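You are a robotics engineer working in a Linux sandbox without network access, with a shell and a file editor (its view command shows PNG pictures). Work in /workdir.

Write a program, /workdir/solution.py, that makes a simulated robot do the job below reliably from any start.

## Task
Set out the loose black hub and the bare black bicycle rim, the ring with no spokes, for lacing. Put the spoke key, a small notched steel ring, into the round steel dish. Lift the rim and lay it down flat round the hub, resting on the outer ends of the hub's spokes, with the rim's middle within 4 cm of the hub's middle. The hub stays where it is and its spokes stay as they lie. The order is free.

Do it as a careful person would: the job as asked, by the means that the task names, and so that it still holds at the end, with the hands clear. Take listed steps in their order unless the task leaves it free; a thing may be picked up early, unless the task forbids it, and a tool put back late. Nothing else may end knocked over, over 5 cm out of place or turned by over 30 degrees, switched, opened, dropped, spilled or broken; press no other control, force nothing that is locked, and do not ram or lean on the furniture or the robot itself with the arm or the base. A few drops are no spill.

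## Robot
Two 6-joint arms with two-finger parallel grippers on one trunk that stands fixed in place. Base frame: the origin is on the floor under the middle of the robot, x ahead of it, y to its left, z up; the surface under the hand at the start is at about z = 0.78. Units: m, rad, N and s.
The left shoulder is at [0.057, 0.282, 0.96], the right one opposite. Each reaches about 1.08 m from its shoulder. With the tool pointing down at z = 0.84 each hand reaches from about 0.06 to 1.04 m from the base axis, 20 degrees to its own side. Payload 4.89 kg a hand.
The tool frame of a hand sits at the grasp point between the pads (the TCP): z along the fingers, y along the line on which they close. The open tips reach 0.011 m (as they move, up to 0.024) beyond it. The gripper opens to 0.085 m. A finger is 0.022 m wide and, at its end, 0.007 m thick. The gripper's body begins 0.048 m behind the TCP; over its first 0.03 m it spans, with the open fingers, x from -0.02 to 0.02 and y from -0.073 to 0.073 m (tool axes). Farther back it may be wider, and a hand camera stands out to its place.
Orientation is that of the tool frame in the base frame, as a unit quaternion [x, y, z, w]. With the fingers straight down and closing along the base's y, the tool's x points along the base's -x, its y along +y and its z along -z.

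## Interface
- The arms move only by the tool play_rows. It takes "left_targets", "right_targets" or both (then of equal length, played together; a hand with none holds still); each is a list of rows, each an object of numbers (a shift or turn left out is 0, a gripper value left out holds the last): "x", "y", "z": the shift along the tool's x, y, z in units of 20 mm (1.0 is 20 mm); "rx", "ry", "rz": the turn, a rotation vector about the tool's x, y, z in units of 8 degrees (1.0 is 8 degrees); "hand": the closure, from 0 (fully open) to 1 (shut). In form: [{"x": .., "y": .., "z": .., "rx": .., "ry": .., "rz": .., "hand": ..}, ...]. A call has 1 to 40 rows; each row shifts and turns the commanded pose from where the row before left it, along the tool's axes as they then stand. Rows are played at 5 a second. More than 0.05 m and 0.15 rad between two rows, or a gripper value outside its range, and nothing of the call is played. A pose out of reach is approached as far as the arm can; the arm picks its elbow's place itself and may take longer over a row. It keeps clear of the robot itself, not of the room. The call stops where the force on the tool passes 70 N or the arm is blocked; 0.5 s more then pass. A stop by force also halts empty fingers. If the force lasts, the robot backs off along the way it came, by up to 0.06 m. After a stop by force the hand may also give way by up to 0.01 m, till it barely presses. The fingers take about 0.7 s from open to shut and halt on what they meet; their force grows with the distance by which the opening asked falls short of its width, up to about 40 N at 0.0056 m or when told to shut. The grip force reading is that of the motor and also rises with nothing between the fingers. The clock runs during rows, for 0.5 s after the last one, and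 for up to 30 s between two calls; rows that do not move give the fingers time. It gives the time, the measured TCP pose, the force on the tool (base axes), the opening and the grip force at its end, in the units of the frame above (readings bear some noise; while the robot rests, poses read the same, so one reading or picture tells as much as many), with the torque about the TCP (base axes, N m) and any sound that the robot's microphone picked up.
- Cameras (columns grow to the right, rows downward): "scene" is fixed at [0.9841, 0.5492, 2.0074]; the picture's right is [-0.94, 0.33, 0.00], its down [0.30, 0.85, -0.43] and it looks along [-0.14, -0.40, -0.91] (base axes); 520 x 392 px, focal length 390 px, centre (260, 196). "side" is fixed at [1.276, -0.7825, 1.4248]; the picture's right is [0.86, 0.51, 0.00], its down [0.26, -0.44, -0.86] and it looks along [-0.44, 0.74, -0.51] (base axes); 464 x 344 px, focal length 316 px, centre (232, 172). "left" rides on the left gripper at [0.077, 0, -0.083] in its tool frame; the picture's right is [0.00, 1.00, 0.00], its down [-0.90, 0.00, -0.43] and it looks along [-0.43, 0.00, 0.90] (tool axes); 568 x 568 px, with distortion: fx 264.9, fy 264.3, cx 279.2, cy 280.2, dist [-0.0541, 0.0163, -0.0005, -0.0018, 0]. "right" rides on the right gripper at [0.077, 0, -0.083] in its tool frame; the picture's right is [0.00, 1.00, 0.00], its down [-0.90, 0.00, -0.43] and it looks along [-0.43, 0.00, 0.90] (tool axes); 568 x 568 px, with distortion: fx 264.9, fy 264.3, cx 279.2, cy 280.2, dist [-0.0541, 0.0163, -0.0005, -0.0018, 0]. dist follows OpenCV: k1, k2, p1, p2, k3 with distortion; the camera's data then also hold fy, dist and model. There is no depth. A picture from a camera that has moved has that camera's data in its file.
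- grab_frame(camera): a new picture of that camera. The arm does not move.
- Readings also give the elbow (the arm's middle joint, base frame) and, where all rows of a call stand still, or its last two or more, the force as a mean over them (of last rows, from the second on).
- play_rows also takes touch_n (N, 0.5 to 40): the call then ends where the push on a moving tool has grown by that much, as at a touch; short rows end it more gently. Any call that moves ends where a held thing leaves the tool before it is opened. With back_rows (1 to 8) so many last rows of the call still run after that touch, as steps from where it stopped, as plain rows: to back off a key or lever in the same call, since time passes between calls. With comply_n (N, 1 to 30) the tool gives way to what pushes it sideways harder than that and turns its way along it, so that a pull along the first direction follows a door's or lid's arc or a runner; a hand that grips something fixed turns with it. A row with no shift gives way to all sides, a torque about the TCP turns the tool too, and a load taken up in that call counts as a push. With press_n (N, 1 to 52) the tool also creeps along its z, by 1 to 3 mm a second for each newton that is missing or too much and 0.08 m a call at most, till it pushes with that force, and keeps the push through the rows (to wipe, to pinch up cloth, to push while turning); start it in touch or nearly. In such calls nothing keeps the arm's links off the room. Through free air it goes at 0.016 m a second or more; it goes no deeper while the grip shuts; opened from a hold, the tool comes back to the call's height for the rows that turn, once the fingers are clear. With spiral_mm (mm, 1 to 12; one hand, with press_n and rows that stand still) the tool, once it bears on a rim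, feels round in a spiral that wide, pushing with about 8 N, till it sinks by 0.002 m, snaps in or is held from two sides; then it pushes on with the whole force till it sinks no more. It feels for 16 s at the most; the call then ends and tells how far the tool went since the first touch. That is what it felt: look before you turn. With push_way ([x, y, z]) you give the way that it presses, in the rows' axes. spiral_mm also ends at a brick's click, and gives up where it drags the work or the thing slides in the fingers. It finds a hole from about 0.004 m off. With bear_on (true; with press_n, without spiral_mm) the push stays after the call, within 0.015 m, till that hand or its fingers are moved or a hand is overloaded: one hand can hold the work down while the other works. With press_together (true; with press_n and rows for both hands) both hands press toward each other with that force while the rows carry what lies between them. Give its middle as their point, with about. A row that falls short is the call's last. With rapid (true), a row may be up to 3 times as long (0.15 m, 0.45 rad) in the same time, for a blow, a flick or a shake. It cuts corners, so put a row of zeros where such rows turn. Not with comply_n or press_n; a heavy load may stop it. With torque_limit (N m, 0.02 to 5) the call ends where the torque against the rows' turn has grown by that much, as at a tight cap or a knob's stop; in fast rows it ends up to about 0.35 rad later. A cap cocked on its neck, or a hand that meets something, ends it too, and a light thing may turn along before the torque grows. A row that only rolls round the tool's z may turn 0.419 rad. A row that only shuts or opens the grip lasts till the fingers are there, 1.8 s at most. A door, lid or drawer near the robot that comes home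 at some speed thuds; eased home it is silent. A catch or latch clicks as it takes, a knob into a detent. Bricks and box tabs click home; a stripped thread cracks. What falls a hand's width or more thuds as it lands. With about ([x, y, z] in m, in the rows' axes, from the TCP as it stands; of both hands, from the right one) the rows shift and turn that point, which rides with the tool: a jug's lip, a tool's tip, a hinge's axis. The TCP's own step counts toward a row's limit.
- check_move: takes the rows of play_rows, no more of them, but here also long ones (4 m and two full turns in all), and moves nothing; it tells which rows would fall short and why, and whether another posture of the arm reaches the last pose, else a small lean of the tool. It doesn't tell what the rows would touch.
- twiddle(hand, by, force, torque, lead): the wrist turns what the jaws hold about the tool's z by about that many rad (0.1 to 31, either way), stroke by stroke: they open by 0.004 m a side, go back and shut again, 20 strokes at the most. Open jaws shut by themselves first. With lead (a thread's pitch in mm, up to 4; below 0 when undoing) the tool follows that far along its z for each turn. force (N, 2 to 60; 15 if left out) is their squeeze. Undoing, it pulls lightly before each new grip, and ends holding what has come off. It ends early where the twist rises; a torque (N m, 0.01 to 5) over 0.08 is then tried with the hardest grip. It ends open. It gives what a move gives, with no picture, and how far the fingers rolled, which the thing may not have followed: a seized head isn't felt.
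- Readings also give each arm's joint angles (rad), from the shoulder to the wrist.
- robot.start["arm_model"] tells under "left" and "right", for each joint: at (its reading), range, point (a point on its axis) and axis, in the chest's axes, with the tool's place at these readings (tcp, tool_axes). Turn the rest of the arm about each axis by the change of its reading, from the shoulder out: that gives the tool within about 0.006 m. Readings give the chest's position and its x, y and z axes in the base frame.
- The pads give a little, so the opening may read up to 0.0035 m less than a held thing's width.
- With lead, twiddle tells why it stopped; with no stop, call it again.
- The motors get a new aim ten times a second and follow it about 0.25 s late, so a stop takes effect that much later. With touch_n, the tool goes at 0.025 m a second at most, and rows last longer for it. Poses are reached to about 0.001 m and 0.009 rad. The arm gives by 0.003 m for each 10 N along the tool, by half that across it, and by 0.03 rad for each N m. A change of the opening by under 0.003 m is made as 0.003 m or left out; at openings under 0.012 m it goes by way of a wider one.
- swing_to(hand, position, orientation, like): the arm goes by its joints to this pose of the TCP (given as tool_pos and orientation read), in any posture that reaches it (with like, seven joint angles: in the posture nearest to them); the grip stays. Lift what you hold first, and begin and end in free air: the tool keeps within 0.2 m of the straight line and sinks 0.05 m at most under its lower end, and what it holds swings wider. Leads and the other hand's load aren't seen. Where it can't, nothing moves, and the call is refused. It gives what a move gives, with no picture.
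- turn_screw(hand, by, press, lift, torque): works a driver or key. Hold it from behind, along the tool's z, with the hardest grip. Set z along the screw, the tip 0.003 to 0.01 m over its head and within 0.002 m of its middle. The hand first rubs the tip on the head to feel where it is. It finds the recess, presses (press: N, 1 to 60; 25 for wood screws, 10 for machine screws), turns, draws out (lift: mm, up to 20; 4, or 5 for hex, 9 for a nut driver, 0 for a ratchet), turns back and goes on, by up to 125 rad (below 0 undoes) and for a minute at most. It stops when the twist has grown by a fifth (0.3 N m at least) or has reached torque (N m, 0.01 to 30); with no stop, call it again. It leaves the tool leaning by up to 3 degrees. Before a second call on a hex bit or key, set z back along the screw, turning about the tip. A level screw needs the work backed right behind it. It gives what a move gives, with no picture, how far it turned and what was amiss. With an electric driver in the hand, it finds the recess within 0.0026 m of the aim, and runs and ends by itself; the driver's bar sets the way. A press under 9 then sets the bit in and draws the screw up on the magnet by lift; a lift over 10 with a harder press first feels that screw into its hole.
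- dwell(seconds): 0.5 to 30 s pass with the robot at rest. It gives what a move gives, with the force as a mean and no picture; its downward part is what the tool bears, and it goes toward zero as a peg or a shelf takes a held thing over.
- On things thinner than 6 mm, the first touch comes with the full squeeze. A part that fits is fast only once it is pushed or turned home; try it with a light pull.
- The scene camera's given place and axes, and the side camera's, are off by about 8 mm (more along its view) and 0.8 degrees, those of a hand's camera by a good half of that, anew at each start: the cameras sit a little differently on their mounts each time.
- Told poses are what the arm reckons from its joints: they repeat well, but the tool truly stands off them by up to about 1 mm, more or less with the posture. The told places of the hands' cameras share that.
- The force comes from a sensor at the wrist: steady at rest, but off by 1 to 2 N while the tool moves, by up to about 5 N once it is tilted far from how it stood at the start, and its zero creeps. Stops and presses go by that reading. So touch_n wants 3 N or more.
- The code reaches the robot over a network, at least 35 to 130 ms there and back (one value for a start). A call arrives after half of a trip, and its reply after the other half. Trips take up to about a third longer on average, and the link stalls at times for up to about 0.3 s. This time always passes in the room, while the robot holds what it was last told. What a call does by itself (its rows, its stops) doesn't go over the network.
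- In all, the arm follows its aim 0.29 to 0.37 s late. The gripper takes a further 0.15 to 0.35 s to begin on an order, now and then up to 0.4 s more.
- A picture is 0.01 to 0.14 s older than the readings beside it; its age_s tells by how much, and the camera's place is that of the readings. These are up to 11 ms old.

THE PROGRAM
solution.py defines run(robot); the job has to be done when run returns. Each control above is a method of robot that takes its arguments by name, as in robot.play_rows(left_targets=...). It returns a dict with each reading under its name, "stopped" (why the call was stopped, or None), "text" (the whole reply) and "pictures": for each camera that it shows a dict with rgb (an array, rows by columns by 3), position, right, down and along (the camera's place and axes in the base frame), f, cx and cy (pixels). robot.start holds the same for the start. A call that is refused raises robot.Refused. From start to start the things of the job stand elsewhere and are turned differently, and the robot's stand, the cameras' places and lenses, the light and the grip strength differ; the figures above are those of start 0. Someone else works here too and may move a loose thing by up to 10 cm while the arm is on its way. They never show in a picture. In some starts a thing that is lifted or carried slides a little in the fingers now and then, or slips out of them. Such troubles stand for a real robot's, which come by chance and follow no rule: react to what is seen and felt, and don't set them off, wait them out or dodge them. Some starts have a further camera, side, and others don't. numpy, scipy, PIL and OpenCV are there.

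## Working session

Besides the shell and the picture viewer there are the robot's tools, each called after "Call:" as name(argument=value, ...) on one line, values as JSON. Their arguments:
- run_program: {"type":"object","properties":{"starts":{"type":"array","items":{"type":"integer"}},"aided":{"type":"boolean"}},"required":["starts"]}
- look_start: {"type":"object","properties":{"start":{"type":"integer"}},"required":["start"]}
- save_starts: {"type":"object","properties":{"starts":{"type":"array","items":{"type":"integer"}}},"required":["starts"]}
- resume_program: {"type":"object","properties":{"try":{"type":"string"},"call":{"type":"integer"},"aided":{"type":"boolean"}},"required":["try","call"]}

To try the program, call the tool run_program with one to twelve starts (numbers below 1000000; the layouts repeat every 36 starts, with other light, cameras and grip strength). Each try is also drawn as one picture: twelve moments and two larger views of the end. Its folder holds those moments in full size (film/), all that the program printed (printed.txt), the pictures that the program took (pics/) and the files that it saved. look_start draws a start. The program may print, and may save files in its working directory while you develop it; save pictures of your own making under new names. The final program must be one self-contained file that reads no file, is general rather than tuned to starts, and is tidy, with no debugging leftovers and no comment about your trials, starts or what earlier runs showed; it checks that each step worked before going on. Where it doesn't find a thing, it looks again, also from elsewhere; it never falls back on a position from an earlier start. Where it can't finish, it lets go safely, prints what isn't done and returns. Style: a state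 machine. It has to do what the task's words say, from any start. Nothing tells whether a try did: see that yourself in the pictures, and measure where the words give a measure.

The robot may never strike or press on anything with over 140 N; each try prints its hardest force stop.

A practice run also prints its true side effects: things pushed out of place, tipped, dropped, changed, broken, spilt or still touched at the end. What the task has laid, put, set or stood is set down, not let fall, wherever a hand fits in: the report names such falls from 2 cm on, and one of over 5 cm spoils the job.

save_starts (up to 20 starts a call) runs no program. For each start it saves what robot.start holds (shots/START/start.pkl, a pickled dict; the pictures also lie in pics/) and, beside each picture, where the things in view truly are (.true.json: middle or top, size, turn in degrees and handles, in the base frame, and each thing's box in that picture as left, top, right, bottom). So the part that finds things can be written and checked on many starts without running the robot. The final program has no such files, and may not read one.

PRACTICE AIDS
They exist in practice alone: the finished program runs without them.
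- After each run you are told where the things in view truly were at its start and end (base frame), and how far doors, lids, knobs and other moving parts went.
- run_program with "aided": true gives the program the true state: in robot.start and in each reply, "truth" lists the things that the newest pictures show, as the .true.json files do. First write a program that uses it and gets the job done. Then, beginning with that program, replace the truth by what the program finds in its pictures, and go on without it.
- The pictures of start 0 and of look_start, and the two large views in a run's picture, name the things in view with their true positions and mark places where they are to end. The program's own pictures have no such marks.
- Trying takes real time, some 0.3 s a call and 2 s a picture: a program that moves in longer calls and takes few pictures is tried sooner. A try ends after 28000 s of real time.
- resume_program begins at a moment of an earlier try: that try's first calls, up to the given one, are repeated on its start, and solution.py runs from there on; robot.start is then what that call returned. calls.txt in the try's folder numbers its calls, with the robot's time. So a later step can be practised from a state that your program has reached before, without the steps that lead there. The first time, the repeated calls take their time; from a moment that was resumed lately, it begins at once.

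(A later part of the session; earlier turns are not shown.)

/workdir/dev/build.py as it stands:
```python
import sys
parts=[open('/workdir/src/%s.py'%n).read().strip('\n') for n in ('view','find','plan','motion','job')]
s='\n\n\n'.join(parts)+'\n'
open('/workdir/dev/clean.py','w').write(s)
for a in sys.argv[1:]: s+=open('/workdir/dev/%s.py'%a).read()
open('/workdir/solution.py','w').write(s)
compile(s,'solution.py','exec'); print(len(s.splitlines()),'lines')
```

Call:
run_program(starts=[1,22,0,8,23,24], aided=true)

```text
start 1: the program ran to its end; ended at 138 s after 95 calls; force stops 0; side effects: none; picture: runs/027_start1/film.png
truly, at the start (base frame, m): spoke key middle [0.385, -0.066, 0.784], turned 33.0 degrees; steel parts dish middle [0.377, -0.213, 0.801], turned 35.0 degrees; bicycle rim middle [1.046, 0.296, 0.799], turned -87.0 degrees; spoked rear hub middle [0.637, 0.34, 0.812], turned -90.0 degrees; reflector bag middle [0.632, -0.164, 0.811], turned -90.0 degrees; spoke middle [0.546, 0.472, 0.805], turned to 61.4 degrees (shut -132.0, open 132.0); spoke middle [0.622, 0.479, 0.809], turned to 80.2 degrees (shut -132.0, open 132.0); spoke middle [0.559, 0.217, 0.808], turned to -102.4 degrees (shut -132.0, open 132.0); spoke middle [0.653, 0.483, 0.808], turned to 69.9 degrees (shut -132.0, open 132.0); spoke middle [0.619, 0.492, 0.804], turned to 38.1 degrees (shut -132.0, open 132.0); spoke middle [0.561, 0.487, 0.798], turned to 17.8 degrees (shut -132.0, open 132.0); spoke middle [0.622, 0.201, 0.809], turned to -80.5 degrees (shut -132.0, open 132.0); spoke middle [0.569, 0.199, 0.805], turned to -60.9 degrees (shut -132.0, open 132.0); spoke middle [0.653, 0.205, 0.809], turned to -90.7 degrees (shut -132.0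, open 132.0); spoke middle [0.616, 0.495, 0.796], turned to -5.2 degrees (shut -132.0, open 132.0); spoke middle [0.611, 0.474, 0.787], turned to -89.2 degrees (shut -132.0, open 132.0)
truly, at the end (base frame, m): spoke key middle [0.377, -0.213, 0.798], turned 65.0 degrees; steel parts dish middle [0.377, -0.213, 0.801], turned 35.0 degrees; bicycle rim middle [1.046, 0.296, 0.799], turned -87.0 degrees; spoked rear hub middle [0.637, 0.34, 0.812], turned -90.0 degrees; reflector bag middle [0.632, -0.164, 0.811], turned -90.0 degrees; rear axle nut middle [0.37, -0.34, 0.784], turned -90.0 degrees; front axle nut middle [0.38, -0.375, 0.784], turned -90.0 degrees; spoke middle [0.546, 0.472, 0.805], turned to 61.4 degrees (shut -132.0, open 132.0); spoke middle [0.561, 0.487, 0.798], turned to 17.8 degrees (shut -132.0, open 132.0); spanner middle [0.43, -0.45, 0.784], turned -8.0 degrees; spoke middle [0.582, 0.491, 0.791], turned to -25.9 degrees (shut -132.0, open 132.0); spoke middle [0.619, 0.492, 0.804], turned to 38.1 degrees (shut -132.0, open 132.0); spoke middle [0.622, 0.479, 0.809], turned to 80.2 degrees (shut -132.0, open 132.0); spoke middle [0.616, 0.495, 0.796], turned to -5.2 degrees (shut -132.0, open 132.0); spoke middle [0.601, 0.481, 0.788], turned to -68.9 degrees (shut -132.0, open 132.0); spoke middle [0.614, 0.488, 0.79], turned to -48.1 degrees (shut -132.0, open 132.0)
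truly, parts that move: spoke turns from -132 (shut) to 132 (open) degrees: 61.4 at the start, 61.4 to 61.4 on the way, 61.4 at the end; spoke turns from -132 (shut) to 132 (open) degrees: 80.2 at the start, 80.2 to 80.2 on the way, 80.2 at the end; spoke turns from -132 (shut) to 132 (open) degrees: -102.4 at the start, -102.4 to -102.4 on the way, -102.4 at the end; spoke turns from -132 (shut) to 132 (open) degrees: 69.9 at the start, 69.9 to 69.9 on the way, 69.9 at the end; spoke turns from -132 (shut) to 132 (open) degrees: 38.1 at the start, 38.1 to 38.1 on the way, 38.1 at the end; spoke turns from -132 (shut) to 132 (open) degrees: 17.8 at the start, 17.8 to 17.8 on the way, 17.8 at the end; spoke turns from -132 (shut) to 132 (open) degrees: -80.5 at the start, -80.5 to -80.5 on the way, -80.5 at the end; spoke turns from -132 (shut) to 132 (open) degrees: -60.9 at the start, -60.9 to -60.9 on the way, -60.9 at the end
stood at [ 0.424 -0.066  0.798] yaw 20 [([0.422, -0.063, 0.8], 90)]
At 102 s: the key stands on its edge.
Not done: the rim was not seen lying flat round the hub.

start 22: the program ran to its end; ended at 140 s after 95 calls; force stops 0; side effects: none; picture: runs/027_start22/film.png
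truly, at the start (base frame, m): spoke key middle [0.36, 0.082, 0.784], turned -11.0 degrees; steel parts dish middle [0.421, -0.219, 0.801], turned 69.0 degrees; bicycle rim middle [1.046, 0.246, 0.799], turned -87.0 degrees; spoked rear hub middle [0.637, 0.29, 0.812], turned -90.0 degrees; reflector bag middle [0.632, -0.214, 0.811], turned -90.0 degrees; spoke middle [0.546, 0.422, 0.805], turned to 61.4 degrees (shut -132.0, open 132.0); spoke middle [0.622, 0.429, 0.809], turned to 80.2 degrees (shut -132.0, open 132.0); spoke middle [0.561, 0.437, 0.798], turned to 17.8 degrees (shut -132.0, open 132.0); spoke middle [0.559, 0.167, 0.808], turned to -102.4 degrees (shut -132.0, open 132.0); spoke middle [0.619, 0.442, 0.804], turned to 38.1 degrees (shut -132.0, open 132.0); spoke middle [0.653, 0.433, 0.808], turned to 69.9 degrees (shut -132.0, open 132.0); spoke middle [0.582, 0.441, 0.791], turned to -25.9 degrees (shut -132.0, open 132.0); spoke middle [0.579, 0.137, 0.798], turned to -17.8 degrees (shut -132.0, open 132.0); spoke middle [0.618, 0.138, 0.804], turned to -38.4 degrees (shut -132.0, open 132.0); spoke middle [0.601, 0.431, 0.788], turned to -68.9 degrees (shut -132.0, open 132.0); spoke middle [0.569, 0.149, 0.805], turned to -60.9 degrees (shut -132.0, open 132.0)
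truly, at the end (base frame, m): spoke key middle [0.419, -0.218, 0.798], turned 160.0 degrees; steel parts dish middle [0.421, -0.219, 0.801], turned 69.0 degrees; bicycle rim middle [1.046, 0.246, 0.799], turned -87.0 degrees; spoked rear hub middle [0.637, 0.29, 0.812], turned -90.0 degrees; reflector bag middle [0.632, -0.214, 0.811], turned -90.0 degrees; rear axle nut middle [0.37, -0.39, 0.784], turned -90.0 degrees; front axle nut middle [0.38, -0.425, 0.784], turned -90.0 degrees; spoke middle [0.546, 0.422, 0.805], turned to 61.4 degrees (shut -132.0, open 132.0); spoke middle [0.561, 0.437, 0.798], turned to 17.8 degrees (shut -132.0, open 132.0); spoke middle [0.582, 0.441, 0.791], turned to -25.9 degrees (shut -132.0, open 132.0); spanner middle [0.43, -0.5, 0.784], turned -8.0 degrees; spoke middle [0.619, 0.442, 0.804], turned to 38.1 degrees (shut -132.0, open 132.0); spoke middle [0.616, 0.445, 0.796], turned to -5.2 degrees (shut -132.0, open 132.0); spoke middle [0.622, 0.429, 0.809], turned to 80.2 degrees (shut -132.0, open 132.0); spoke middle [0.601, 0.431, 0.788], turned to -68.9 degrees (shut -132.0, open 132.0); spoke middle [0.614, 0.438, 0.79], turned to -48.1 degrees (shut -132.0, open 132.0)
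truly, parts that move: spoke turns from -132 (shut) to 132 (open) degrees: 61.4 at the start, 61.4 to 61.4 on the way, 61.4 at the end; spoke turns from -132 (shut) to 132 (open) degrees: 80.2 at the start, 80.2 to 80.2 on the way, 80.2 at the end; spoke turns from -132 (shut) to 132 (open) degrees: 17.8 at the start, 17.8 to 17.8 on the way, 17.8 at the end; spoke turns from -132 (shut) to 132 (open) degrees: -102.4 at the start, -102.4 to -102.4 on the way, -102.4 at the end; spoke turns from -132 (shut) to 132 (open) degrees: 38.1 at the start, 38.1 to 38.1 on the way, 38.1 at the end; spoke turns from -132 (shut) to 132 (open) degrees: 69.9 at the start, 69.9 to 69.9 on the way, 69.9 at the end; spoke turns from -132 (shut) to 132 (open) degrees: -25.9 at the start, -25.9 to -25.9 on the way, -25.9 at the end; spoke turns from -132 (shut) to 132 (open) degrees: -17.8 at the start, -17.8 to -17.8 on the way, -17.8 at the end
stood at [ 0.382 -0.095  0.798] yaw -22 [([0.384, -0.091, 0.8], 90)]
At 104 s: the key stands on its edge.
Not done: the rim was not seen lying flat round the hub.

start 0: the program ran to its end; ended at 139 s after 95 calls; force stops 0; side effects: none; picture: runs/027_start0/film.png
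truly, at the start (base frame, m): spoke key middle [0.447, 0.053, 0.784], turned 73.0 degrees; steel parts dish middle [0.46, -0.168, 0.801], turned 55.0 degrees; bicycle rim middle [1.096, 0.246, 0.799], turned -87.0 degrees; spoked rear hub middle [0.687, 0.29, 0.812], turned -90.0 degrees; spoke middle [0.609, 0.167, 0.808], turned to -102.4 degrees (shut -132.0, open 132.0); spoke middle [0.619, 0.149, 0.805], turned to -60.9 degrees (shut -132.0, open 132.0); spoke middle [0.596, 0.422, 0.805], turned to 61.4 degrees (shut -132.0, open 132.0); spoke middle [0.629, 0.137, 0.798], turned to -17.8 degrees (shut -132.0, open 132.0); spoke middle [0.672, 0.151, 0.809], turned to -80.5 degrees (shut -132.0, open 132.0); spoke middle [0.611, 0.437, 0.798], turned to 17.8 degrees (shut -132.0, open 132.0); spoke middle [0.64, 0.138, 0.791], turned to 25.7 degrees (shut -132.0, open 132.0); spoke middle [0.668, 0.138, 0.804], turned to -38.4 degrees (shut -132.0, open 132.0); spoke middle [0.652, 0.148, 0.788], turned to 68.6 degrees (shut -132.0, open 132.0); spoke middle [0.672, 0.429, 0.809], turned to 80.2 degrees (shut -132.0, open 132.0); spoke middle [0.664, 0.134, 0.796], turned to 4.9 degrees (shut -132.0, open 132.0); spoke middle [0.661, 0.142, 0.79], turned to 47.8 degrees (shut -132.0, open 132.0)
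truly, at the end (base frame, m): spoke key middle [0.461, -0.167, 0.798], turned 96.0 degrees; steel parts dish middle [0.46, -0.168, 0.801], turned 55.0 degrees; bicycle rim middle [1.096, 0.246, 0.799], turned -87.0 degrees; spoked rear hub middle [0.687, 0.29, 0.812], turned -90.0 degrees; reflector bag middle [0.682, -0.214, 0.811], turned -90.0 degrees; rear axle nut middle [0.42, -0.39, 0.784], turned -90.0 degrees; front axle nut middle [0.43, -0.425, 0.784], turned -90.0 degrees; spoke middle [0.596, 0.422, 0.805], turned to 61.4 degrees (shut -132.0, open 132.0); spoke middle [0.611, 0.437, 0.798], turned to 17.8 degrees (shut -132.0, open 132.0); spoke middle [0.629, 0.137, 0.798], turned to -17.8 degrees (shut -132.0, open 132.0); spoke middle [0.619, 0.149, 0.805], turned to -60.9 degrees (shut -132.0, open 132.0); spoke middle [0.632, 0.441, 0.791], turned to -25.9 degrees (shut -132.0, open 132.0); spoke middle [0.668, 0.138, 0.804], turned to -38.4 degrees (shut -132.0, open 132.0); spoke middle [0.64, 0.138, 0.791], turned to 25.7 degrees (shut -132.0, open 132.0); spoke middle [0.664, 0.134, 0.796], turned to 4.9 degrees (shut -132.0, open 132.0); spoke middle [0.609, 0.167, 0.808], turned to -102.4 degrees (shut -132.0, open 132.0)
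truly, parts that move: spoke turns from -132 (shut) to 132 (open) degrees: -102.4 at the start, -102.4 to -102.4 on the way, -102.4 at the end; spoke turns from -132 (shut) to 132 (open) degrees: -60.9 at the start, -60.9 to -60.9 on the way, -60.9 at the end; spoke turns from -132 (shut) to 132 (open) degrees: 61.4 at the start, 61.4 to 61.4 on the way, 61.4 at the end; spoke turns from -132 (shut) to 132 (open) degrees: -17.8 at the start, -17.8 to -17.8 on the way, -17.8 at the end; spoke turns from -132 (shut) to 132 (open) degrees: -80.5 at the start, -80.5 to -80.5 on the way, -80.5 at the end; spoke turns from -132 (shut) to 132 (open) degrees: 17.8 at the start, 17.8 to 17.8 on the way, 17.8 at the end; spoke turns from -132 (shut) to 132 (open) degrees: 25.7 at the start, 25.7 to 25.7 on the way, 25.7 at the end; spoke turns from -132 (shut) to 132 (open) degrees: -38.4 at the start, -38.4 to -38.4 on the way, -38.4 at the end
stood at [ 0.429 -0.037  0.798] yaw 3 [([0.428, -0.031, 0.8], 90)]
At 103 s: the key stands on its edge.
Not done: the rim was not seen lying flat round the hub.

start 8: the program ran to its end; ended at 126 s after 93 calls; force stops 0; side effects: none; picture: runs/027_start8/film.png
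truly, at the start (base frame, m): spoke key middle [0.411, -0.033, 0.784], turned -28.0 degrees; steel parts dish middle [0.426, -0.172, 0.801], turned -14.0 degrees; bicycle rim middle [1.046, 0.246, 0.799], turned -87.0 degrees; spoked rear hub middle [0.637, 0.29, 0.812], turned -90.0 degrees; spoke middle [0.622, 0.429, 0.809], turned to 80.2 degrees (shut -132.0, open 132.0); spoke middle [0.653, 0.433, 0.808], turned to 69.9 degrees (shut -132.0, open 132.0); spoke middle [0.731, 0.411, 0.809], turned to 91.8 degrees (shut -132.0, open 132.0); spoke middle [0.619, 0.442, 0.804], turned to 38.1 degrees (shut -132.0, open 132.0); spoke middle [0.657, 0.444, 0.802], turned to 27.3 degrees (shut -132.0, open 132.0); spoke middle [0.714, 0.432, 0.806], turned to 49.3 degrees (shut -132.0, open 132.0); spoke middle [0.546, 0.422, 0.805], turned to 61.4 degrees (shut -132.0, open 132.0); spoke middle [0.616, 0.446, 0.796], turned to -5.2 degrees (shut -132.0, open 132.0); spoke middle [0.611, 0.424, 0.787], turned to -89.2 degrees (shut -132.0, open 132.0); spoke middle [0.66, 0.445, 0.794], turned to -16.0 degrees (shut -132.0, open 132.0); spoke middle [0.675, 0.428, 0.787], turned to -79.1 degrees (shut -132.0, open 132.0); spoke middle [0.704, 0.441, 0.798], turned to 5.8 degrees (shut -132.0, open 132.0)
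truly, at the end (base frame, m): spoke key middle [0.426, -0.172, 0.798], turned 13.0 degrees; steel parts dish middle [0.426, -0.172, 0.801], turned -14.0 degrees; bicycle rim middle [1.046, 0.246, 0.799], turned -87.0 degrees; spoked rear hub middle [0.637, 0.29, 0.812], turned -90.0 degrees; reflector bag middle [0.633, -0.214, 0.811], turned -90.0 degrees; rear axle nut middle [0.37, -0.39, 0.784], turned -90.0 degrees; spoke middle [0.546, 0.422, 0.805], turned to 61.4 degrees (shut -132.0, open 132.0); spoke middle [0.561, 0.438, 0.798], turned to 17.8 degrees (shut -132.0, open 132.0); spoke middle [0.581, 0.441, 0.791], turned to -25.9 degrees (shut -132.0, open 132.0); front axle nut middle [0.38, -0.425, 0.784], turned -90.0 degrees; spoke middle [0.619, 0.442, 0.804], turned to 38.1 degrees (shut -132.0, open 132.0); spoke middle [0.616, 0.446, 0.796], turned to -5.2 degrees (shut -132.0, open 132.0); spoke middle [0.622, 0.429, 0.809], turned to 80.2 degrees (shut -132.0, open 132.0); spoke middle [0.601, 0.432, 0.788], turned to -68.9 degrees (shut -132.0, open 132.0); spoke middle [0.614, 0.438, 0.79], turned to -48.1 degrees (shut -132.0, open 132.0); spoke middle [0.579, 0.138, 0.798], turned to -17.8 degrees (shut -132.0, open 132.0)
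truly, parts that move: spoke turns from -132 (shut) to 132 (open) degrees: 80.2 at the start, 80.2 to 80.2 on the way, 80.2 at the end; spoke turns from -132 (shut) to 132 (open) degrees: 69.9 at the start, 69.9 to 69.9 on the way, 69.9 at the end; spoke turns from -132 (shut) to 132 (open) degrees: 91.8 at the start, 91.8 to 91.8 on the way, 91.8 at the end; spoke turns from -132 (shut) to 132 (open) degrees: 38.1 at the start, 38.1 to 38.1 on the way, 38.1 at the end; spoke turns from -132 (shut) to 132 (open) degrees: 27.3 at the start, 27.3 to 27.3 on the way, 27.3 at the end; spoke turns from -132 (shut) to 132 (open) degrees: 49.3 at the start, 49.3 to 49.3 on the way, 49.3 at the end; spoke turns from -132 (shut) to 132 (open) degrees: 61.4 at the start, 61.4 to 61.4 on the way, 61.4 at the end; spoke turns from -132 (shut) to 132 (open) degrees: -5.2 at the start, -5.2 to -5.2 on the way, -5.2 at the end
stood at [ 0.4   -0.024  0.798] yaw 59 [([0.404, -0.028, 0.8], 90)]
At 96 s: the key stands on its edge.
Not done: the rim was not seen lying flat round the hub.

start 23: the program ran to its end; ended at 144 s after 95 calls; force stops 0; side effects: none; picture: runs/027_start23/film.png
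truly, at the start (base frame, m): spoke key middle [0.359, -0.014, 0.784], turned 110.0 degrees; steel parts dish middle [0.43, -0.214, 0.801], turned -161.0 degrees; bicycle rim middle [1.046, 0.246, 0.799], turned -87.0 degrees; spoked rear hub middle [0.637, 0.29, 0.812], turned -90.0 degrees; reflector bag middle [0.632, -0.214, 0.811], turned -90.0 degrees; spoke middle [0.622, 0.429, 0.809], turned to 80.2 degrees (shut -132.0, open 132.0); spoke middle [0.653, 0.433, 0.808], turned to 69.9 degrees (shut -132.0, open 132.0); spoke middle [0.619, 0.442, 0.804], turned to 38.1 degrees (shut -132.0, open 132.0); spoke middle [0.657, 0.444, 0.802], turned to 27.3 degrees (shut -132.0, open 132.0); spoke middle [0.714, 0.432, 0.806], turned to 49.3 degrees (shut -132.0, open 132.0); spoke middle [0.616, 0.445, 0.796], turned to -5.2 degrees (shut -132.0, open 132.0); spoke middle [0.731, 0.41, 0.809], turned to 91.8 degrees (shut -132.0, open 132.0); spoke middle [0.66, 0.445, 0.794], turned to -16.0 degrees (shut -132.0, open 132.0); spoke middle [0.704, 0.441, 0.798], turned to 5.8 degrees (shut -132.0, open 132.0); spoke middle [0.546, 0.422, 0.805], turned to 61.4 degrees (shut -132.0, open 132.0); spoke middle [0.561, 0.437, 0.798], turned to 17.8 degrees (shut -132.0, open 132.0)
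truly, at the end (base frame, m): spoke key middle [0.429, -0.214, 0.798], turned -12.0 degrees; steel parts dish middle [0.43, -0.214, 0.801], turned -161.0 degrees; bicycle rim middle [1.046, 0.246, 0.799], turned -87.0 degrees; spoked rear hub middle [0.637, 0.29, 0.812], turned -90.0 degrees; reflector bag middle [0.632, -0.214, 0.811], turned -90.0 degrees; rear axle nut middle [0.37, -0.39, 0.784], turned -90.0 degrees; front axle nut middle [0.38, -0.425, 0.784], turned -90.0 degrees; spoke middle [0.546, 0.422, 0.805], turned to 61.4 degrees (shut -132.0, open 132.0); spoke middle [0.561, 0.437, 0.798], turned to 17.8 degrees (shut -132.0, open 132.0); spoke middle [0.582, 0.441, 0.791], turned to -25.9 degrees (shut -132.0, open 132.0); spoke middle [0.619, 0.442, 0.804], turned to 38.1 degrees (shut -132.0, open 132.0); spoke middle [0.616, 0.445, 0.796], turned to -5.2 degrees (shut -132.0, open 132.0); spanner middle [0.43, -0.5, 0.784], turned -8.0 degrees; spoke middle [0.622, 0.429, 0.809], turned to 80.2 degrees (shut -132.0, open 132.0); spoke middle [0.601, 0.431, 0.788], turned to -68.9 degrees (shut -132.0, open 132.0); spoke middle [0.614, 0.438, 0.79], turned to -48.1 degrees (shut -132.0, open 132.0)
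truly, parts that move: spoke turns from -132 (shut) to 132 (open) degrees: 80.2 at the start, 80.2 to 80.2 on the way, 80.2 at the end; spoke turns from -132 (shut) to 132 (open) degrees: 69.9 at the start, 69.9 to 69.9 on the way, 69.9 at the end; spoke turns from -132 (shut) to 132 (open) degrees: 38.1 at the start, 38.1 to 38.1 on the way, 38.1 at the end; spoke turns from -132 (shut) to 132 (open) degrees: 27.3 at the start, 27.3 to 27.3 on the way, 27.3 at the end; spoke turns from -132 (shut) to 132 (open) degrees: 49.3 at the start, 49.3 to 49.3 on the way, 49.3 at the end; spoke turns from -132 (shut) to 132 (open) degrees: -5.2 at the start, -5.2 to -5.2 on the way, -5.2 at the end; spoke turns from -132 (shut) to 132 (open) degrees: 91.8 at the start, 91.8 to 91.8 on the way, 91.8 at the end; spoke turns from -132 (shut) to 132 (open) degrees: -16 at the start, -16 to -16 on the way, -16 at the end
stood at [ 0.365 -0.092  0.798] yaw -82 [([0.365, -0.092, 0.801], 90)]
At 110 s: the key stands on its edge.
Not done: the rim was not seen lying flat round the hub.

start 24: the program ran to its end; ended at 89 s after 57 calls; force stops 0; side effects: none; picture: runs/027_start24/film.png
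truly, at the start (base frame, m): spoke key middle [0.464, -0.022, 0.784], turned 58.0 degrees; steel parts dish middle [0.46, -0.222, 0.801], turned 172.0 degrees; bicycle rim middle [1.096, 0.246, 0.799], turned -87.0 degrees; spoked rear hub middle [0.687, 0.29, 0.812], turned -90.0 degrees; spoke middle [0.609, 0.167, 0.808], turned to -102.4 degrees (shut -132.0, open 132.0); spoke middle [0.596, 0.422, 0.805], turned to 61.4 degrees (shut -132.0, open 132.0); spoke middle [0.619, 0.149, 0.805], turned to -60.9 degrees (shut -132.0, open 132.0); spoke middle [0.672, 0.151, 0.809], turned to -80.5 degrees (shut -132.0, open 132.0); reflector bag middle [0.682, -0.214, 0.811], turned -90.0 degrees; spoke middle [0.672, 0.429, 0.809], turned to 80.2 degrees (shut -132.0, open 132.0); spoke middle [0.611, 0.437, 0.798], turned to 17.8 degrees (shut -132.0, open 132.0); spoke middle [0.703, 0.155, 0.809], turned to -90.7 degrees (shut -132.0, open 132.0); spoke middle [0.629, 0.137, 0.798], turned to -17.8 degrees (shut -132.0, open 132.0); spoke middle [0.668, 0.138, 0.804], turned to -38.4 degrees (shut -132.0, open 132.0); spoke middle [0.669, 0.442, 0.804], turned to 38.1 degrees (shut -132.0, open 132.0); spoke middle [0.703, 0.433, 0.808], turned to 69.9 degrees (shut -132.0, open 132.0)
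truly, at the end (base frame, m): spoke key middle [0.46, -0.222, 0.798], turned -160.0 degrees; steel parts dish middle [0.46, -0.222, 0.801], turned 172.0 degrees; bicycle rim middle [1.096, 0.246, 0.799], turned -87.0 degrees; spoked rear hub middle [0.687, 0.29, 0.812], turned -90.0 degrees; reflector bag middle [0.682, -0.214, 0.811], turned -90.0 degrees; rear axle nut middle [0.42, -0.39, 0.784], turned -90.0 degrees; front axle nut middle [0.43, -0.425, 0.784], turned -90.0 degrees; spanner middle [0.48, -0.5, 0.784], turned -8.0 degrees; spoke middle [0.596, 0.422, 0.805], turned to 61.4 degrees (shut -132.0, open 132.0); spoke middle [0.611, 0.437, 0.798], turned to 17.8 degrees (shut -132.0, open 132.0); spoke middle [0.632, 0.441, 0.791], turned to -25.9 degrees (shut -132.0, open 132.0); spoke middle [0.669, 0.442, 0.804], turned to 38.1 degrees (shut -132.0, open 132.0); spoke middle [0.666, 0.445, 0.796], turned to -5.2 degrees (shut -132.0, open 132.0); black wrapped seat post middle [0.84, -0.382, 0.798], turned -90.0 degrees; spoke middle [0.672, 0.429, 0.809], turned to 80.2 degrees (shut -132.0, open 132.0); black wrapped seat post middle [0.854, -0.357, 0.798], turned -90.0 degrees
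truly, parts that move: spoke turns from -132 (shut) to 132 (open) degrees: -102.4 at the start, -102.4 to -102.4 on the way, -102.4 at the end; spoke turns from -132 (shut) to 132 (open) degrees: 61.4 at the start, 61.4 to 61.4 on the way, 61.4 at the end; spoke turns from -132 (shut) to 132 (open) degrees: -60.9 at the start, -60.9 to -60.9 on the way, -60.9 at the end; spoke turns from -132 (shut) to 132 (open) degrees: -80.5 at the start, -80.5 to -80.5 on the way, -80.5 at the end; spoke turns from -132 (shut) to 132 (open) degrees: 80.2 at the start, 80.2 to 80.2 on the way, 80.2 at the end; spoke turns from -132 (shut) to 132 (open) degrees: 17.8 at the start, 17.8 to 17.8 on the way, 17.8 at the end; spoke turns from -132 (shut) to 132 (open) degrees: -90.7 at the start, -90.7 to -90.7 on the way, -90.7 at the end; spoke turns from -132 (shut) to 132 (open) degrees: -17.8 at the start, -17.8 to -17.8 on the way, -17.8 at the end
stood at [ 0.43  -0.069  0.798] yaw 11 [([0.521, -0.121, 0.784], 0)]
Not done: the rim was not seen lying flat round the hub.
```

```bash
cd /workdir && python3 dev/build.py && cp solution.py dev/clean_v4.py && awk 'length>120' solution.py | wc -l
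```

```text
984 lines
0
```

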